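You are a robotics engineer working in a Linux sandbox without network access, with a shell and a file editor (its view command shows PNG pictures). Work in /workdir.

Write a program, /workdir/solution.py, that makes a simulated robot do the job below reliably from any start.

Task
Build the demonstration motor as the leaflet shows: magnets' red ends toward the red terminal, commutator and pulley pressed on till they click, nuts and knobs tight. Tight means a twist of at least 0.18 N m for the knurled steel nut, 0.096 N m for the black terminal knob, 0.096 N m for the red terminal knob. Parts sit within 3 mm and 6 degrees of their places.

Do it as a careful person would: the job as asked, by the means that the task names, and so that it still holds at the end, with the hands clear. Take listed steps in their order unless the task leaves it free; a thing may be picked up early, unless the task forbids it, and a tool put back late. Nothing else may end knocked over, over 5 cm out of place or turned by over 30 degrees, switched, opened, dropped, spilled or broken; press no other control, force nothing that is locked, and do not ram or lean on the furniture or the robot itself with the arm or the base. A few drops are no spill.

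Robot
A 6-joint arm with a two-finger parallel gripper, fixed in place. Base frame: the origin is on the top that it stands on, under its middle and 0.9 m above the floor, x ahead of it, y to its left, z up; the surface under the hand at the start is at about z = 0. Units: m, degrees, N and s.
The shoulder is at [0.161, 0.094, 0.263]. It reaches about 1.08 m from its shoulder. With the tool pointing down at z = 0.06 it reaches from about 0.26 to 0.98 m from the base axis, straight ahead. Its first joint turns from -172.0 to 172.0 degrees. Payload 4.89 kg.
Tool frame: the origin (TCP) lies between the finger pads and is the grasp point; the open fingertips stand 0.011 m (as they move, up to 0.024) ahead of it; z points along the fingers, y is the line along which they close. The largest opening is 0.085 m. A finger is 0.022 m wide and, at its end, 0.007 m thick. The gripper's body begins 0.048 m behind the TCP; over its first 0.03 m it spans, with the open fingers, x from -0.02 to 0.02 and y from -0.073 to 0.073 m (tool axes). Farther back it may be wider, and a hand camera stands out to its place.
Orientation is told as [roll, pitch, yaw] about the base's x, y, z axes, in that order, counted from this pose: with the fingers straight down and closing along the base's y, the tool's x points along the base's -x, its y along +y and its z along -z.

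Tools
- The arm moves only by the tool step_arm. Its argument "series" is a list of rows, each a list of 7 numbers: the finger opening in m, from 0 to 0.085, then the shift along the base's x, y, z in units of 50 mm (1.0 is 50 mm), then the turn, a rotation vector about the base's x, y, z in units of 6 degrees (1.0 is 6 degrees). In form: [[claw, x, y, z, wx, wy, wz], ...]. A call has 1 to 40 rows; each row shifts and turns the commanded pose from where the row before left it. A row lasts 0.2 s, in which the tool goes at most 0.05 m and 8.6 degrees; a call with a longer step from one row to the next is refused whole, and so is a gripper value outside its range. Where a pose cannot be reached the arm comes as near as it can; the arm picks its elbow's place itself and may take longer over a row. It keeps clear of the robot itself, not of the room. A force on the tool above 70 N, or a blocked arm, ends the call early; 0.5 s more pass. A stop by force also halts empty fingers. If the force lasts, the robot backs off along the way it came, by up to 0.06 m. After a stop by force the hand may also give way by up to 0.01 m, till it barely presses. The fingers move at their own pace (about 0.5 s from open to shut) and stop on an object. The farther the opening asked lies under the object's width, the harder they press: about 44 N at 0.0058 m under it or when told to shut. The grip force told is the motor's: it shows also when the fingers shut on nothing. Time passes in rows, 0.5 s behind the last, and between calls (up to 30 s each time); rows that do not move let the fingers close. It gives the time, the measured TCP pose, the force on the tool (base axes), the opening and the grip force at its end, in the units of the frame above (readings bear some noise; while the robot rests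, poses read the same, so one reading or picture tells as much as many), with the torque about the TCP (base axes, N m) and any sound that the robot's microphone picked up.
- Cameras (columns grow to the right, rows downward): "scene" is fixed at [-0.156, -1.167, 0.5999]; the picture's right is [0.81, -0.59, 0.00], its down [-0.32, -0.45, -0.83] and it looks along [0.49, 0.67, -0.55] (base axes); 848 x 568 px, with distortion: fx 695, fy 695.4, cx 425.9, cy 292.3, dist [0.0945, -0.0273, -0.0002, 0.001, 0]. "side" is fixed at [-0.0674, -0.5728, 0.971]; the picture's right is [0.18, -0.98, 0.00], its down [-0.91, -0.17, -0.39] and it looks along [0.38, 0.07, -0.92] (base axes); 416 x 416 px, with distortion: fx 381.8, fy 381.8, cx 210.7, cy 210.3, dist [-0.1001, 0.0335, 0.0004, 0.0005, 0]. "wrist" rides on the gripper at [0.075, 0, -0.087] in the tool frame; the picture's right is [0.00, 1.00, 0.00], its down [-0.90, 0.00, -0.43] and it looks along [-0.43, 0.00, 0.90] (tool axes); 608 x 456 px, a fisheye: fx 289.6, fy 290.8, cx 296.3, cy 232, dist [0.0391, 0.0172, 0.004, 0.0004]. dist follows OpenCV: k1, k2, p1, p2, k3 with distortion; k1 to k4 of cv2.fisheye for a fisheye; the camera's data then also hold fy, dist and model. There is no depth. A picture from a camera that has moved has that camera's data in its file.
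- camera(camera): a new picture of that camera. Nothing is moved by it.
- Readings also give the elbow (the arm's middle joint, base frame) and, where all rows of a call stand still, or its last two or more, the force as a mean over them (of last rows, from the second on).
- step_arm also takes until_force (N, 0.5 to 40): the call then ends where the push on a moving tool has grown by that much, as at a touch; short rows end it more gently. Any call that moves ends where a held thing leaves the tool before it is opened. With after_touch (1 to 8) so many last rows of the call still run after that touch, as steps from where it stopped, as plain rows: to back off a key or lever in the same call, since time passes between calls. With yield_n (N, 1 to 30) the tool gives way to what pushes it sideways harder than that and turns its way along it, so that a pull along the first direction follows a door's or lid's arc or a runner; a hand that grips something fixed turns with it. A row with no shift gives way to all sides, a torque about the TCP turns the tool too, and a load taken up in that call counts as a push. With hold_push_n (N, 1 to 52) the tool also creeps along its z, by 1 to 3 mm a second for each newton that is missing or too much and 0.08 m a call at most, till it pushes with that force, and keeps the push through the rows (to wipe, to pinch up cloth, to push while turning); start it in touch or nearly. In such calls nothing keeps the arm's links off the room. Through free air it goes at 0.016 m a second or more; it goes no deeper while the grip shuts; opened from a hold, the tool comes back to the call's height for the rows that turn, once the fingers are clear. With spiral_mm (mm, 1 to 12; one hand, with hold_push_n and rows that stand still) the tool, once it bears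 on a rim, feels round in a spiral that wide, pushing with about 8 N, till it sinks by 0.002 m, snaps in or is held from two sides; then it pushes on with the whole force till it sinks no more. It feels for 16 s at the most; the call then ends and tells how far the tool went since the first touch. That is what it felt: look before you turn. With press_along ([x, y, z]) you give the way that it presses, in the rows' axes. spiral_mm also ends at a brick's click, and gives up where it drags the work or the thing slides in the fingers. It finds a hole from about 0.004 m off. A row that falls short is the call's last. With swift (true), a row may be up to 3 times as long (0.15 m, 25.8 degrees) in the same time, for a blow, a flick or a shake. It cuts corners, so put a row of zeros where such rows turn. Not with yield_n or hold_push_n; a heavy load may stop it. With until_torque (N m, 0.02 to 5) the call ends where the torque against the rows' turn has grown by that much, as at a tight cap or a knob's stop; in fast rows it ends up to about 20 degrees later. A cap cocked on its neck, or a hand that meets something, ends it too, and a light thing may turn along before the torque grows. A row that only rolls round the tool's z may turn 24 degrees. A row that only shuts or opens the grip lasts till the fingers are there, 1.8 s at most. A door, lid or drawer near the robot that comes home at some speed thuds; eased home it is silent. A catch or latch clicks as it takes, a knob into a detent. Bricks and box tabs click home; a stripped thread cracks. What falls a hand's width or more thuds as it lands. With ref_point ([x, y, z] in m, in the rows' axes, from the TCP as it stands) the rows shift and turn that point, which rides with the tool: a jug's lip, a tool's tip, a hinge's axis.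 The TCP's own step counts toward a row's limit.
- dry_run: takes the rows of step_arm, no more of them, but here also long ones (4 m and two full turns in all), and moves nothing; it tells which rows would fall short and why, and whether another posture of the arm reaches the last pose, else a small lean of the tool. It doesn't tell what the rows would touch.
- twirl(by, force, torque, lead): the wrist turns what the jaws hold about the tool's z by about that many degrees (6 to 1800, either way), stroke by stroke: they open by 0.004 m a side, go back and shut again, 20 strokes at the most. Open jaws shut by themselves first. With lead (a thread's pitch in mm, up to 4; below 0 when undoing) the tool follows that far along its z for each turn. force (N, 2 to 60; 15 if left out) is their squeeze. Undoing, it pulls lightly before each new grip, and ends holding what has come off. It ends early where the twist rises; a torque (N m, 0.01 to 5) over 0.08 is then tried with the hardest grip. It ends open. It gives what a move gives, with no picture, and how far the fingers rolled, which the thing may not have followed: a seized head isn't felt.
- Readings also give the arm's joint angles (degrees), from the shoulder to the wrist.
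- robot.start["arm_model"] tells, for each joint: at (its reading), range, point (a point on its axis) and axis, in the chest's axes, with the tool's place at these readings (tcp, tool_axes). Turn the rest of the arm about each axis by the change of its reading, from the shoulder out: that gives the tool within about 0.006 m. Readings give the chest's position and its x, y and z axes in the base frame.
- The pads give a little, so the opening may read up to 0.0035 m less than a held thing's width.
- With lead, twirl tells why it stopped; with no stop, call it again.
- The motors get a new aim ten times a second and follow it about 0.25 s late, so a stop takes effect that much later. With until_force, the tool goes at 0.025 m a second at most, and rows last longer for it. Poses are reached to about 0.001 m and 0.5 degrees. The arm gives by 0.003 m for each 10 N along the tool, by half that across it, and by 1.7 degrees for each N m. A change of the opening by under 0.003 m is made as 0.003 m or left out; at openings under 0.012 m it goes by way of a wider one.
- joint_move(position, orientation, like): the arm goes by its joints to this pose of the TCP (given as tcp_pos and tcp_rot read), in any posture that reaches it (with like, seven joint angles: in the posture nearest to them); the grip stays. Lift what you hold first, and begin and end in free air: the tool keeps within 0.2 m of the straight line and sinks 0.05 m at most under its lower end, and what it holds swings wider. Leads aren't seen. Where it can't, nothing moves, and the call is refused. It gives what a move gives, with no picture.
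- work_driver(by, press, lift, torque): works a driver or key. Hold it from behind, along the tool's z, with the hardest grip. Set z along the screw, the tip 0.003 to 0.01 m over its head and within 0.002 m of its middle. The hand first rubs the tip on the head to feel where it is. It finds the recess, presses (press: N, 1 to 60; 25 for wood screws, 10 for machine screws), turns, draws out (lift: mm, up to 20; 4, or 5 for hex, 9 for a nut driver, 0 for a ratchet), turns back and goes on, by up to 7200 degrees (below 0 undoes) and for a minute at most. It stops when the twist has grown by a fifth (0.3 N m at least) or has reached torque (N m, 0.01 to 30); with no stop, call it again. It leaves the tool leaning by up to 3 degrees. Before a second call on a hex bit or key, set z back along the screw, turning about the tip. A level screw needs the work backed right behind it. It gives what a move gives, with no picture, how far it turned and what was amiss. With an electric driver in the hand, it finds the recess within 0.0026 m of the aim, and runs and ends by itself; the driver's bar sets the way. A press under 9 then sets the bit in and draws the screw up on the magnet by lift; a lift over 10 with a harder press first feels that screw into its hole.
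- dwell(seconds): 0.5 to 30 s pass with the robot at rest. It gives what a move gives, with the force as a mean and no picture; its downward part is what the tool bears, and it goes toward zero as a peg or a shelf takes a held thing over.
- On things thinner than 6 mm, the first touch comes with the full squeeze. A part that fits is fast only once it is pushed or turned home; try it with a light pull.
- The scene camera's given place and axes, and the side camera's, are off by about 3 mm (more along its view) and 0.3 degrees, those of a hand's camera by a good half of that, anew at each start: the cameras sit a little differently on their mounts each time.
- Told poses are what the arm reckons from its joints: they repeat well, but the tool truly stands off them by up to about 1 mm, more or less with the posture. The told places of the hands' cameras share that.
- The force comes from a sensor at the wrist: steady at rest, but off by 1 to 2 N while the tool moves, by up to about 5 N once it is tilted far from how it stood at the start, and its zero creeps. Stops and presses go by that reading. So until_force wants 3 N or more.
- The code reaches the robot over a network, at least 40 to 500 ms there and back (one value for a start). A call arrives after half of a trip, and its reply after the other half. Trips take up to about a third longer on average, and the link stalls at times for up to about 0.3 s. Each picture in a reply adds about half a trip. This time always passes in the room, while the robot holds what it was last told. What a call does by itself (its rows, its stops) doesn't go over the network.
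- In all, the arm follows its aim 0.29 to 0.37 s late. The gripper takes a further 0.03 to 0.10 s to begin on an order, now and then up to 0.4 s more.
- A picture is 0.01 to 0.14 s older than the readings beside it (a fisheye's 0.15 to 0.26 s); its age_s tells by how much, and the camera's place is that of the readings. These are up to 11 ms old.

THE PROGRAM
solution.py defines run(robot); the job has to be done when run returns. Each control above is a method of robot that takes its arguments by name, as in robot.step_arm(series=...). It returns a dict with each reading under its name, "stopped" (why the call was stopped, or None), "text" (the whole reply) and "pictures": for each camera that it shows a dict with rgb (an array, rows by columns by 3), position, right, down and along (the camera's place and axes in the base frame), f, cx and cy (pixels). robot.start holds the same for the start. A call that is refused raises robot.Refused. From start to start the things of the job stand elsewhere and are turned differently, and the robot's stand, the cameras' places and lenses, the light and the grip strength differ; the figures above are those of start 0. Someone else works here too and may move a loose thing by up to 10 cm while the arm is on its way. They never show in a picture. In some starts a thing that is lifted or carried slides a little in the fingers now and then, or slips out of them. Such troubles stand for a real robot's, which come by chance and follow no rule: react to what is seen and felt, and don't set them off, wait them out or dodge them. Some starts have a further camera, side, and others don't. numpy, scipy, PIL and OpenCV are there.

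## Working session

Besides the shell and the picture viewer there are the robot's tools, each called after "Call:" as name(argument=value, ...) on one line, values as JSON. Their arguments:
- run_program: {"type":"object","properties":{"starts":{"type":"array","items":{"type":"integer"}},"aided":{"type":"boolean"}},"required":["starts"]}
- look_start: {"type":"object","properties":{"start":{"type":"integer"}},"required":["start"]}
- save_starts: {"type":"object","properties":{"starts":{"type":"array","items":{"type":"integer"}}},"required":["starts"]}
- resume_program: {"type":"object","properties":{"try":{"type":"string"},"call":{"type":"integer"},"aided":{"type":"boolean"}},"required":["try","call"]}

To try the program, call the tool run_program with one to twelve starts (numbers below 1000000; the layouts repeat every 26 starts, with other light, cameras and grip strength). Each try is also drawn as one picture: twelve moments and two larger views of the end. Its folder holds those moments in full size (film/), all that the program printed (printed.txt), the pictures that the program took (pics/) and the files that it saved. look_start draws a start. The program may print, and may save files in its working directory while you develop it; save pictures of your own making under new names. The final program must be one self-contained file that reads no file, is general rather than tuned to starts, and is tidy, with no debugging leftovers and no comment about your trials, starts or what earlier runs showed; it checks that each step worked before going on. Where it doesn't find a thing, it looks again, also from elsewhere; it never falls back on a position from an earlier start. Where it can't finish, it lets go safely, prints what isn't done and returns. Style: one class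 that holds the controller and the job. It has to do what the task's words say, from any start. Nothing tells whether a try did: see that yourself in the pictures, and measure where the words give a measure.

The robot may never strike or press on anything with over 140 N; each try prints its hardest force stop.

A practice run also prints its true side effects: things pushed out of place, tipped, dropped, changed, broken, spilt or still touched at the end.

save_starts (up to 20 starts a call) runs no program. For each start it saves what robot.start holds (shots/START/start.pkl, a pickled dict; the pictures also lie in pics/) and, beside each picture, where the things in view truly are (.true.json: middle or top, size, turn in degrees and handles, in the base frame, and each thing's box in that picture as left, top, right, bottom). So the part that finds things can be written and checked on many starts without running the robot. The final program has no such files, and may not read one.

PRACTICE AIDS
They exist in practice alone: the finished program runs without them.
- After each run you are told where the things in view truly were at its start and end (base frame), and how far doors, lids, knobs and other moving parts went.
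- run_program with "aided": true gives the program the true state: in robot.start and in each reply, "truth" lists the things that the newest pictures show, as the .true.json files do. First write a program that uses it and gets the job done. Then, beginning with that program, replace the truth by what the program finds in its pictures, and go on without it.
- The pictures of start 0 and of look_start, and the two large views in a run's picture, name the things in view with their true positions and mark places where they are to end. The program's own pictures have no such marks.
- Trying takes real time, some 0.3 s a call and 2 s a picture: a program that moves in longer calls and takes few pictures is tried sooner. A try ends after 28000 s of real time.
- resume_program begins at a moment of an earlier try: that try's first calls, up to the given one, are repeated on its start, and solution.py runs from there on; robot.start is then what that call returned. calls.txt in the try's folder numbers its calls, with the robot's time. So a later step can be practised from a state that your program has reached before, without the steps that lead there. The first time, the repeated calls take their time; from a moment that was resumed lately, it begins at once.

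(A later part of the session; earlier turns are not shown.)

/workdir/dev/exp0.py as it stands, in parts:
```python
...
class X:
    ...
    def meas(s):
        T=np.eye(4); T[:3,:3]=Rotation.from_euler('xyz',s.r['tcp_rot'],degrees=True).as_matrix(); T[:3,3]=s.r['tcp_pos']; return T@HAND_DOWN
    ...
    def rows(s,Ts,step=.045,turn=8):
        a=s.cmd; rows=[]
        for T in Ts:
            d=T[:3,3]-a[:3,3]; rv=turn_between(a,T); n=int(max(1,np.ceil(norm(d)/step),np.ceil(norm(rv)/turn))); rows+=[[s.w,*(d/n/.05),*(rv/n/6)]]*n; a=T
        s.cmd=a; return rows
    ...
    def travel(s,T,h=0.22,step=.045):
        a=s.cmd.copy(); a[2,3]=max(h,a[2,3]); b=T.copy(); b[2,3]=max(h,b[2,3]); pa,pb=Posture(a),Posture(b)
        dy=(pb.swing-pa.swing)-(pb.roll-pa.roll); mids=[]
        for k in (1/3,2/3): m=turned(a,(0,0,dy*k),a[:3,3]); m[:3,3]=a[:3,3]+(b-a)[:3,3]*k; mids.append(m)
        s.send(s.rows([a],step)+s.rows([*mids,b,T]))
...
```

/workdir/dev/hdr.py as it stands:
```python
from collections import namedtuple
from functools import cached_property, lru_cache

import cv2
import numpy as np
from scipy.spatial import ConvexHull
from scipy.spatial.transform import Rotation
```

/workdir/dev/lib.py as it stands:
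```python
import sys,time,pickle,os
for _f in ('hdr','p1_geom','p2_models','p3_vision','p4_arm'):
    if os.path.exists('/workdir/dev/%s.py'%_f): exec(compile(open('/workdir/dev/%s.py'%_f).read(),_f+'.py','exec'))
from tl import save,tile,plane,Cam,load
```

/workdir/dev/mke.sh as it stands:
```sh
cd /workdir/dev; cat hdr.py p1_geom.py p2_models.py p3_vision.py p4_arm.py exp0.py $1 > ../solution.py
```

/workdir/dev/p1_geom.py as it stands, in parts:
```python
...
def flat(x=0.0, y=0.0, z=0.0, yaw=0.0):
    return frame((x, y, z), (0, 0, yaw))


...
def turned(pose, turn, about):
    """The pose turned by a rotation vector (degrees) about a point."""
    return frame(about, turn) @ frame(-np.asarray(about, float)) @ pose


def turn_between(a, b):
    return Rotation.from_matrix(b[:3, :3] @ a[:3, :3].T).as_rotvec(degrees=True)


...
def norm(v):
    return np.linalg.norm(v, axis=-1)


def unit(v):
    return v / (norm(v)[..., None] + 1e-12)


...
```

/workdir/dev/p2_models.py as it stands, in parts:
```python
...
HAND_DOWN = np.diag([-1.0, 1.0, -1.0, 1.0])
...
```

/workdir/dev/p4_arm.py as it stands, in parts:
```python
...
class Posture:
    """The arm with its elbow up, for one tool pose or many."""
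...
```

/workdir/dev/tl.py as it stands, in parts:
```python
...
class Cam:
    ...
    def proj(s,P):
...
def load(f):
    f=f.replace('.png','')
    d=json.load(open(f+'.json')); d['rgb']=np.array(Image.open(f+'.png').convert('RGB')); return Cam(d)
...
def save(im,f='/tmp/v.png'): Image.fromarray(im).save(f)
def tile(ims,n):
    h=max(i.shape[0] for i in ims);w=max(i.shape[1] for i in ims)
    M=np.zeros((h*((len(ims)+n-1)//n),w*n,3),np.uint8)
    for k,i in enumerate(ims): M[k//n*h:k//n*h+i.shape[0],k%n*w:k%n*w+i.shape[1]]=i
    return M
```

View /tmp/v.png

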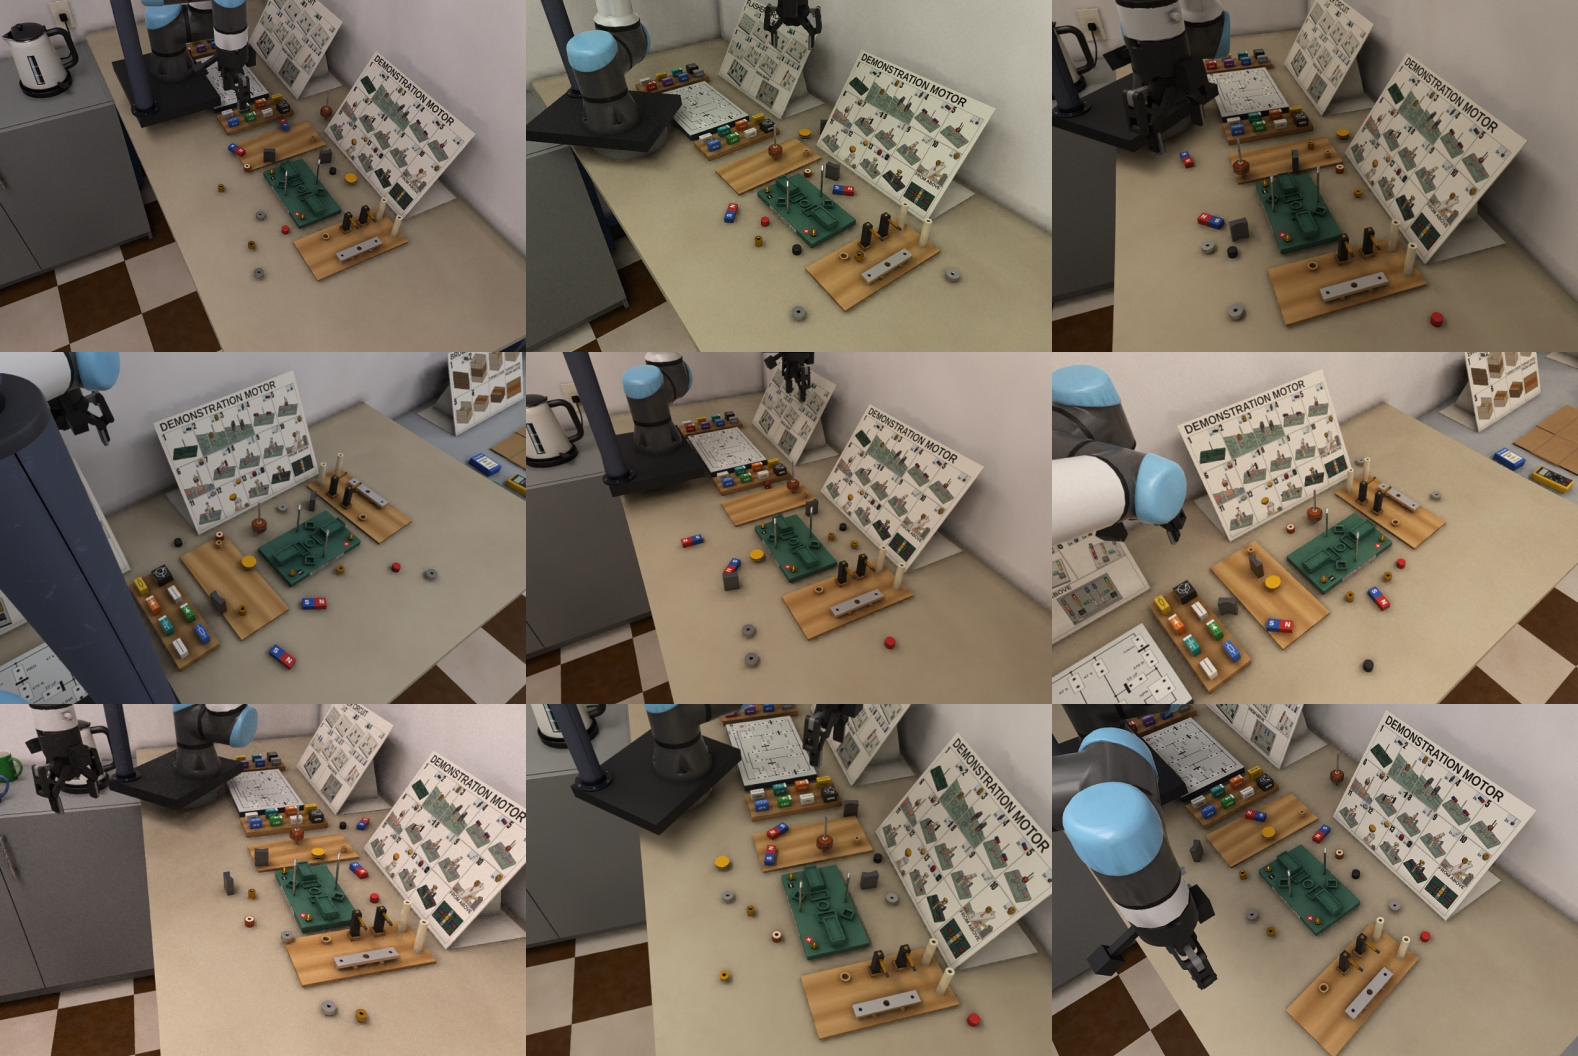

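```bash
cd /workdir/dev; cat > t.py <<'EOF'
from data import *
ims=[]
for S,cam in ((0,'scene'),(1,'scene'),(2,'scene'),(4,'scene'),(5,'scene'),(10,'scene'),(8,'scene'),(17,'scene'),(16,'scene')):
    st=pickle.load(open('/workdir/shots/%d/start.pkl'%S,'rb')); c=Cam(st['pictures'][cam]); im=(255*(c.rgb/255.)**.6).astype(np.uint8)
    for x in np.arange(-.3,.31,.05):
        for y in np.arange(-.3,.31,.05):
            P=np.array([x,y,float(sys.argv[1])])
            if unit(P-c.o)@c.R[:,2]>.7: p=c.proj(P); cv2.circle(im,tuple(int(k) for k in p),2,(255,0,0) if abs(y)<1e-6 else (0,255,0) if abs(x)<1e-6 else (255,255,0),-1)
    ims.append(im[:330,:500])
save(tile(ims,3))
EOF
python t.py 0.1
cat > e10.py <<'EOF'
def run(robot):
    x=X(robot); x.w=.04
    def pol(r,sw,z): 
        a=np.radians(sw); return flat(.06+np.sqrt(r*r-.134**2)*np.cos(a)-.134*np.sin(a),np.sqrt(r*r-.134**2)*np.sin(a)+.134*np.cos(a),z,sw)@HAND_DOWN
    first=True
    for z in (.02,.15,.3,.45):
        out=[]
        for r in (.34,.4,.5,.6,.7,.8,.9):
            x.cmd=x.meas(); rows=x.rows([pol(r,-90,z)]+[pol(r,s,z) for s in np.arange(-92,-150,-2)],step=9,turn=900)
            d=robot.dry_run(series=rows)
            if first: print(d['text'],[k for k in d]); first=False
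            out.append(str(d.get('would fall short'))[:60])
        print(z,out)
EOF
sh mke.sh e10.py
```

```text
(no output)
```

View /tmp/v.png

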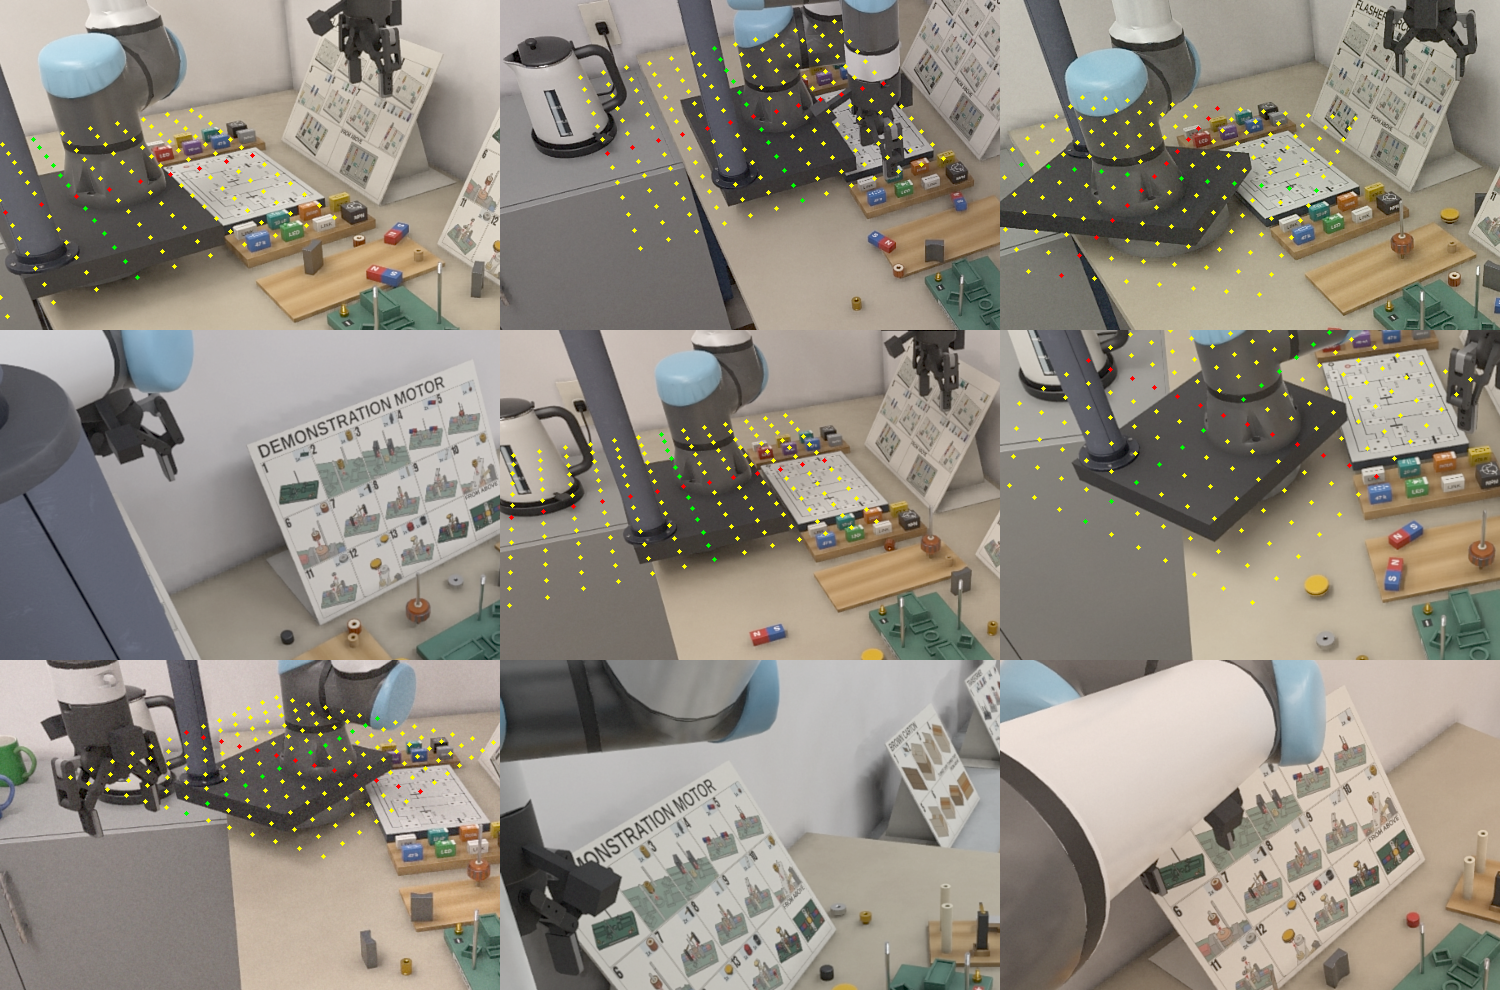

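Call:
run_program(starts=[0])

```text
start 0: the program ran to its end; ended at 10 s after 28 calls; force stops 0; side effects: none; picture: runs/022_start0/film.png
truly, at the start (base frame, m): bearing cup middle [0.419, -0.575, 0.01], turned 103.0 degrees; wound rotor middle [0.431, -0.624, 0.059], turned 177.0 degrees; pole shoe middle [0.451, -0.469, 0.023], turned 133.0 degrees; bar magnet middle [0.438, -0.261, 0.017], turned -151.0 degrees; brush holder middle [0.379, -0.718, 0.043], turned 90.0 degrees; bridge pillar middle [0.432, -0.704, 0.048], turned -90.0 degrees; pole shoe middle [0.268, -0.273, 0.032], turned -56.0 degrees; bar magnet middle [0.344, -0.366, 0.017], turned 119.0 degrees; brush holder middle [0.325, -0.718, 0.043], turned 90.0 degrees; bridge pillar middle [0.432, -0.77, 0.048], turned -90.0 degrees; bearing bridge middle [0.317, -0.775, 0.022], turned -90.0 degrees; flanged bush middle [0.105, -0.584, 0.009], turned -44.0 degrees; copper commutator middle [0.377, -0.234, 0.008], turned -118.0 degrees; knurled steel nut middle [0.289, -0.876, 0.007], turned -49.0 degrees; black terminal knob middle [0.379, -0.624, 0.009], turned -27.0 degrees; knurled steel nut middle [0.363, -0.885, 0.007], turned -80.0 degrees
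truly, at the end (base frame, m): bearing cup middle [0.419, -0.575, 0.01], turned 103.0 degrees; wound rotor middle [0.431, -0.624, 0.059], turned 177.0 degrees; pole shoe middle [0.451, -0.469, 0.023], turned 133.0 degrees; bar magnet middle [0.438, -0.261, 0.017], turned -151.0 degrees; brush holder middle [0.379, -0.718, 0.043], turned 90.0 degrees; bridge pillar middle [0.432, -0.704, 0.048], turned -90.0 degrees; pole shoe middle [0.268, -0.273, 0.032], turned -56.0 degrees; bar magnet middle [0.344, -0.366, 0.017], turned 119.0 degrees; brush holder middle [0.325, -0.718, 0.043], turned 90.0 degrees; bridge pillar middle [0.432, -0.77, 0.048], turned -90.0 degrees; bearing bridge middle [0.317, -0.775, 0.022], turned -90.0 degrees; flanged bush middle [0.105, -0.584, 0.009], turned -44.0 degrees; copper commutator middle [0.377, -0.234, 0.008], turned -118.0 degrees; knurled steel nut middle [0.289, -0.876, 0.007], turned -49.0 degrees; black terminal knob middle [0.379, -0.624, 0.009], turned -27.0 degrees; knurled steel nut middle [0.363, -0.885, 0.007], turned -80.0 degrees
would fall short: row 10, 11, 12, 13, 14, 15, 16, 17, 18, 19, 20, 21, 22, 23, 24, 25, 26, 27, 28, 29, 30 (row 10: the arm would meet the robot's body; short by 0.013 m and 2.0 degrees; no clear posture reaches the last pose from here) ['stopped', 'text', 'would fall short', 'pictures']
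0.02 ['row 10, 11, 12, 13, 14, 15, 16, 17, 18, 19, 20, 21, 22, 23, ', 'row 11, 12, 13, 14, 15, 16, 17, 18, 19, 20, 21, 22, 23, 24, ', 'row 12, 13, 14, 15, 16, 17, 18, 19, 20, 21, 22, 23, 24, 25, ', 'row 15, 16, 17, 18, 19, 20, 21, 22, 23, 24, 25, 26, 27, 28, ', 'row 20, 21, 22, 23, 24, 25, 26, 27, 28, 29, 30 (row 20: the ', 'None', 'None']
0.15 ['row 11, 12, 13, 14, 15, 16, 17, 18, 19, 20, 21, 22, 23, 24, ', 'row 10, 11, 12, 13, 14, 15, 16, 17, 18, 19, 20, 21, 22, 23, ', 'row 14, 15, 16, 17, 18, 19, 20, 21, 22, 23, 24, 25, 26, 27, ', 'row 12, 13, 14, 15, 16, 17, 18, 19, 20, 21, 22, 23, 24, 25, ', 'row 14, 15, 16, 17, 18, 19, 20, 21, 22, 23, 24, 25, 26, 27, ', 'row 21, 22, 23, 24, 25, 26, 27, 28, 29, 30 (row 21: the arm ', 'None']
0.3 ['row 11, 12, 13, 14, 15, 16, 17, 18, 19, 20, 21, 22, 23, 24, ', 'row 10, 11, 12, 13, 14, 15, 16, 17, 18, 19, 20, 21, 22, 23, ', 'row 14, 15, 16, 17, 18, 19, 20, 21, 22, 23, 24, 25, 26, 27, ', 'row 12, 13, 14, 15, 16, 17, 18, 19, 20, 21, 22, 23, 24, 25, ', 'row 12, 13, 14, 15, 16, 17, 18, 19, 20, 21, 22, 23, 24, 25, ', 'row 16, 17, 18, 19, 20, 21, 22, 23, 24, 25, 26, 27, 28, 29, ', 'row 1, 2, 3, 4, 5, 6, 7, 8, 9, 10, 11, 12, 13, 14, 15, 16, 1']
0.45 ['row 11, 12, 13, 14, 15, 16, 17, 18, 19, 20, 21, 22, 23, 24, ', 'row 10, 11, 12, 13, 14, 15, 16, 17, 18, 19, 20, 21, 22, 23, ', 'row 14, 15, 16, 17, 18, 19, 20, 21, 22, 23, 24, 25, 26, 27, ', 'row 13, 14, 15, 16, 17, 18, 19, 20, 21, 22, 23, 24, 25, 26, ', 'row 12, 13, 14, 15, 16, 17, 18, 19, 20, 21, 22, 23, 24, 25, ', 'None', 'row 1, 2, 3, 4, 5, 6, 7, 8, 9, 10, 11, 12, 13, 14, 15, 16, 1']
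```

```bash
cd /workdir/dev; cat > e10.py <<'EOF'
import re
def run(robot):
    x=X(robot); x.w=.04; log=[]
    def pol(r,sw,z): 
        a=np.radians(sw); return flat(.06+np.sqrt(r*r-.134**2)*np.cos(a)-.134*np.sin(a),np.sqrt(r*r-.134**2)*np.sin(a)+.134*np.cos(a),z,sw)@HAND_DOWN
    x.travel(pol(.5,-90,.3))
    def probe(Ts,tag):
        x.cmd=x.meas(); d=robot.dry_run(series=x.rows(Ts,step=9,turn=900)); t=d.get('would fall short')
        m=t and re.search(r'\(row (\d+): (.*?); short by ([\d.]+) m and ([\d.]+)',t)
        log.append((tag,Ts,t)); return (int(m[1]),float(m[3]),m[2][-12:]) if m else None
    for z in (.02,.1,.2,.3,.4):
        out=[]
        for r in (.3,.35,.4,.45,.5,.55,.6,.65,.7,.75,.8,.85):
            res=probe([pol(r,-90,.3 if r<.8 else z),pol(r,-90,z)]+[pol(r,s,z) for s in np.arange(-100,-150,-1.5)],('mast',r,z))
            out.append(None if res is None else res[2] if res[0]<3 else round(-100-1.5*(res[0]-3)+np.degrees(res[1]/r)))
        print(z,out)
    for sw in (-100,-80,-60,-40,-20,0,30,60,90):
        out=[]
        for z,yaw in ((.01,0),(.01,90),(.01,-90),(.01,170),(.1,0),(.2,0),(.3,0)):
            P=lambda r,z,sw=sw,yaw=yaw: pol(r,sw,z)@flat(yaw=yaw)
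            res=probe([P(.5,.3,(sw-90)/2,yaw/2),P(.5,.3),P(.45,z)]+[P(r,z) for r in np.arange(.44,.19,-.01)],('body',sw,z,yaw))
            out.append(None if res is None else res[2] if res[0]<4 else round(.44-.01*(res[0]-4)+res[1],3))
        print(sw,out)
    pickle.dump(log,open('log.pkl','wb'))
EOF
sh mke.sh e10.py
```

```text
(no output)
```

Call:
run_program(starts=[0])

```text
start 0: the program ran to its end; ended at 47 s after 124 calls; force stops 0; side effects: none; picture: runs/023_start0/film.png
truly, at the start (base frame, m): bearing cup middle [0.419, -0.575, 0.01], turned 103.0 degrees; wound rotor middle [0.431, -0.624, 0.059], turned 177.0 degrees; pole shoe middle [0.451, -0.469, 0.023], turned 133.0 degrees; bar magnet middle [0.438, -0.261, 0.017], turned -151.0 degrees; brush holder middle [0.379, -0.718, 0.043], turned 90.0 degrees; bridge pillar middle [0.432, -0.704, 0.048], turned -90.0 degrees; pole shoe middle [0.268, -0.273, 0.032], turned -56.0 degrees; bar magnet middle [0.344, -0.366, 0.017], turned 119.0 degrees; brush holder middle [0.325, -0.718, 0.043], turned 90.0 degrees; bridge pillar middle [0.432, -0.77, 0.048], turned -90.0 degrees; bearing bridge middle [0.317, -0.775, 0.022], turned -90.0 degrees; flanged bush middle [0.105, -0.584, 0.009], turned -44.0 degrees; copper commutator middle [0.377, -0.234, 0.008], turned -118.0 degrees; knurled steel nut middle [0.289, -0.876, 0.007], turned -49.0 degrees; black terminal knob middle [0.379, -0.624, 0.009], turned -27.0 degrees; knurled steel nut middle [0.363, -0.885, 0.007], turned -80.0 degrees
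truly, at the end (base frame, m): bearing cup middle [0.419, -0.575, 0.01], turned 103.0 degrees; wound rotor middle [0.431, -0.624, 0.059], turned 177.0 degrees; pole shoe middle [0.451, -0.469, 0.023], turned 133.0 degrees; bar magnet middle [0.438, -0.261, 0.017], turned -151.0 degrees; brush holder middle [0.379, -0.718, 0.043], turned 90.0 degrees; bridge pillar middle [0.432, -0.704, 0.048], turned -90.0 degrees; pole shoe middle [0.268, -0.273, 0.032], turned -56.0 degrees; bar magnet middle [0.344, -0.366, 0.017], turned 119.0 degrees; brush holder middle [0.325, -0.718, 0.043], turned 90.0 degrees; bridge pillar middle [0.432, -0.77, 0.048], turned -90.0 degrees; bearing bridge middle [0.317, -0.775, 0.022], turned -90.0 degrees; flanged bush middle [0.105, -0.584, 0.009], turned -44.0 degrees; copper commutator middle [0.377, -0.234, 0.008], turned -118.0 degrees; knurled steel nut middle [0.289, -0.876, 0.007], turned -49.0 degrees; black terminal knob middle [0.379, -0.624, 0.009], turned -27.0 degrees; knurled steel nut middle [0.363, -0.885, 0.007], turned -80.0 degrees
0.02 [-99, -106, -109, -109, -112, -114, -116, -120, -127, None, None, None]
0.1 [-112, -106, -108, -115, -109, -109, -112, -114, -117, -123, None, None]
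0.2 [-112, -108, -107, -114, -115, -111, -109, -111, -113, -116, -123, None]
0.3 [-111, -108, -106, -112, -115, -114, -110, -109, -111, -114, -119, None]
0.4 [-111, -108, -106, -111, -115, -115, -113, -109, -111, -113, -121, 'he shoulder)']
-100 [0.32, 0.298, 0.3, 0.286, 0.267, 0.222, None]
-80 [0.286, 0.284, 0.286, 0.286, 0.266, 0.221, None]
-60 [0.286, 0.284, 0.286, 0.286, 0.266, 0.221, None]
-40 [0.286, 0.284, 0.286, 0.286, 0.266, 0.221, None]
-20 [0.286, 0.284, 0.286, 0.284, 0.266, 0.221, None]
0 [0.286, 0.284, 0.286, 0.284, 0.266, 0.221, None]
30 [0.286, 0.284, 0.286, 0.286, 0.266, 0.267, 0.298]
60 [0.286, 0.284, 0.286, 0.286, 0.266, 0.33, 0.379]
90 ["robot's body", "robot's body", "robot's body", "robot's body", "robot's body", "robot's body", "robot's body"]
```

```bash
cd /workdir/dev; cat > t.py <<'EOF'
from data import *
import re
from scipy.optimize import least_squares
for S,uv in ((10,[(75,132),(215,195),(345,73),(110,125)]),(2,[(190,235),(250,155),(78,150)]),(5,[(130,208),(295,172),(153,200)]),(0,[(225,228),(38,258)])):
    c=Cam(pickle.load(open('/workdir/shots/%d/start.pkl'%S,'rb'))['pictures']['scene']); print(S,c.hit(uv,.1).round(3)[:,:2].tolist())
L=pickle.load(open('/workdir/runs/023_start0/log.pkl','rb')); D=[]
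def arm(T):
    P=Posture(T); end=P.links[...,0,:]; elbow=end+(P.links[...,5,:]-end)*2; return P,end,elbow
for tag,Ts,t in L:
    m=t and re.search(r'\(row (\d+): (.*?); short by ([\d.]+) m and ([\d.]+)',t)
    if not m: continue
    k=int(m[1])-1; sh=float(m[3])
    if k<3: continue
    T=Ts[k].copy(); f=sh/norm(Ts[k][:3,3]-Ts[k-1][:3,3]); T=turned(T,turn_between(Ts[k],Ts[k-1])*f,T[:3,3]); T[:3,3]+=(Ts[k-1]-Ts[k])[:3,3]*f
    if (tag[0]=='mast' and tag[1:]!=(.3,.02)) or (tag[0]=='body' and tag[1]>=30 and tag[2]>=.2): D.append((tag,T))
T=np.array([d[1] for d in D]); P,end,elbow=arm(T); left=np.c_[-np.sin(np.radians(P.swing)),np.cos(np.radians(P.swing))]
def clear(p):
    m=p[:2]; a,b=end[:,:2]-m,elbow[:,:2]-m; t=np.clip(-(a*(b-a)).sum(1)/((b-a)**2).sum(1),0,1)
    return np.c_[norm(a+t[:,None]*(b-a))-p[2],norm(a+left*p[5])-p[3],norm(b+left*p[6])-p[4],norm(b+left*.138)-p[7]]
r=least_squares(lambda p:np.r_[clear(p).min(1),(p[:2]-[-.1,-.18])*.5],[-.1,-.18,.08,.09,.1,0,0,.1],loss='soft_l1',f_scale=.003); print(r.x.round(4).tolist()); c=clear(r.x)
print([(d[0][1:3],int(k.argmin()),round(k.min()*1000)) for d,k in zip(D,c) if abs(k.min())>.003 or d[0][0]=='body'], (c.min(1)*1000).std())
EOF
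python t.py | sed 's/np.float64//g'
```

```text
10 [[-0.112, -0.212], [0.16, -0.211], [0.151, 0.132], [-0.08, -0.172]]
2 [[0.169, 0.139], [-0.109, 0.139], [-0.071, -0.183]]
5 [[-0.119, -0.166], [0.185, -0.159], [-0.079, -0.154]]
0 [[0.148, -0.235], [-0.091, -0.172]]
[-0.0864, -0.171, 0.075, 0.0651, 0.1057, -0.0258, 0.0333, 0.1]
[((0.35, 0.02), 1, 4), ((0.4, 0.02), 0, 9), ((0.45, 0.02), 0, 6), ((0.55, 0.02), 0, -3), ((0.35, 0.1), 1, 4), ((0.4, 0.1), 0, 10), ((0.45, 0.1), 0, -13), ((0.5, 0.1), 0, 8), ((0.55, 0.1), 0, 7), ((0.4, 0.2), 0, 16), ((0.45, 0.2), 0, -10), ((0.5, 0.2), 0, -13), ((0.6, 0.2), 0, 9), ((0.7, 0.2), 0, -4), ((0.4, 0.3), 0, 18), ((0.45, 0.3), 0, -3), ((0.5, 0.3), 0, -13), ((0.55, 0.3), 0, -13), ((0.6, 0.3), 0, 4), ((0.65, 0.3), 0, 8), ((0.4, 0.4), 0, 18), ((0.5, 0.4), 0, -14), ((0.55, 0.4), 0, -13), ((0.6, 0.4), 0, -8), ((0.65, 0.4), 0, 9), ((0.8, 0.4), 2, 3), ((30, 0.2), 0, 0), ((30, 0.3), 0, 0), ((60, 0.2), 2, -1), ((60, 0.3), 2, 0)] 7.139396152689773
```

```bash
cd /workdir/dev; sed -i 's/^r=least_squares.*print(r.x.round(4).tolist()); c=clear(r.x)/r=least_squares(lambda p:np.r_[clear(p).min(1),(p[:2]-[-.08,-.172])*2,p[5:7]*5],[-.08,-.172,.06,.092,.085,0,0,.1],loss="soft_l1",f_scale=.003); print(r.x.round(4).tolist()); c=clear(r.x)/' t.py; python t.py | tail -2| sed 's/np.float64//g'
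```

```text
[-0.0879, -0.1722, 0.0772, 0.0891, 0.0872, -0.0, 0.01, 0.1]
[((0.35, 0.02), 1, 6), ((0.4, 0.02), 0, 8), ((0.45, 0.02), 0, 5), ((0.55, 0.02), 2, -6), ((0.6, 0.02), 2, -4), ((0.7, 0.02), 2, 6), ((0.3, 0.1), 1, -3), ((0.35, 0.1), 1, 6), ((0.4, 0.1), 0, 9), ((0.45, 0.1), 0, -14), ((0.5, 0.1), 0, 7), ((0.55, 0.1), 0, 6), ((0.6, 0.1), 2, -3), ((0.65, 0.1), 2, -5), ((0.75, 0.1), 2, 6), ((0.4, 0.2), 0, 15), ((0.45, 0.2), 0, -11), ((0.5, 0.2), 0, -15), ((0.6, 0.2), 0, 8), ((0.7, 0.2), 2, -6), ((0.8, 0.2), 2, 8), ((0.4, 0.3), 0, 17), ((0.45, 0.3), 0, -5), ((0.5, 0.3), 0, -15), ((0.55, 0.3), 0, -14), ((0.65, 0.3), 0, 7), ((0.75, 0.3), 2, -4), ((0.8, 0.3), 2, 5), ((0.4, 0.4), 0, 17), ((0.5, 0.4), 0, -15), ((0.55, 0.4), 0, -14), ((0.6, 0.4), 0, -9), ((0.65, 0.4), 0, 8), ((0.75, 0.4), 2, -4), ((0.8, 0.4), 2, 7), ((30, 0.2), 2, -2), ((30, 0.3), 0, -2), ((60, 0.2), 2, 23), ((60, 0.3), 2, 25)] 8.86596699577888
```

```bash
cd /workdir/dev; cat >> t.py <<'EOF'
print()
def clear(p):
    m=p[:2]; a,b=end[:,:2]-m,elbow[:,:2]-m; t=np.clip(-(a*(b-a)).sum(1)/((b-a)**2).sum(1),0,1)
    return np.c_[norm(a+t[:,None]*(b-a))-p[2],norm(a+(b-a)*p[5])-p[3],norm(b+(a-b)*p[6])-p[4],norm(b+left*.138)-p[7]]
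r=least_squares(lambda p:np.r_[clear(p).min(1),(p[:2]-[-.08,-.172])*2],[-.08,-.172,.06,.092,.085,.1,.1,.1],loss="soft_l1",f_scale=.003); print(r.x.round(4).tolist()); c=clear(r.x)
print([(d[0][1:3],int(k.argmin()),round(k.min()*1000)) for d,k in zip(D,c) if abs(k.min())>.003 or d[0][0]=='body'], (c.min(1)*1000).std(),c.round(3)[-4:])
EOF
python t.py | tail -6| sed 's/np.float64//g'
```

```text
[-0.1026, -0.1803, 0.0775, 0.1088, 0.0964, 0.0391, 0.2025, 0.1491]
[((0.5, 0.02), 2, -6), ((0.55, 0.02), 2, -3), ((0.45, 0.1), 0, -5), ((0.35, 0.2), 1, -8), ((0.4, 0.2), 1, 4), ((0.5, 0.2), 0, -5), ((0.8, 0.2), 0, 4), ((0.3, 0.3), 1, 4), ((0.35, 0.3), 1, -8), ((0.4, 0.3), 1, 6), ((0.45, 0.3), 0, 6), ((0.5, 0.3), 0, -5), ((0.55, 0.3), 0, -4), ((0.7, 0.3), 2, 6), ((0.8, 0.3), 0, 3), ((0.3, 0.4), 1, 4), ((0.35, 0.4), 1, -8), ((0.4, 0.4), 1, 5), ((0.45, 0.4), 0, 9), ((0.5, 0.4), 0, -5), ((0.55, 0.4), 0, -5), ((0.7, 0.4), 2, 4), ((0.8, 0.4), 0, 4), ((30, 0.2), 0, -1), ((30, 0.3), 0, -1), ((60, 0.2), 3, 0), ((60, 0.3), 3, 0)] 3.806767847327454 [[-0.    0.25  0.02  0.06]
 [-0.    0.28  0.02  0.06]
 [ 0.05  0.32  0.1  -0.  ]
 [ 0.05  0.37  0.11  0.  ]]
```

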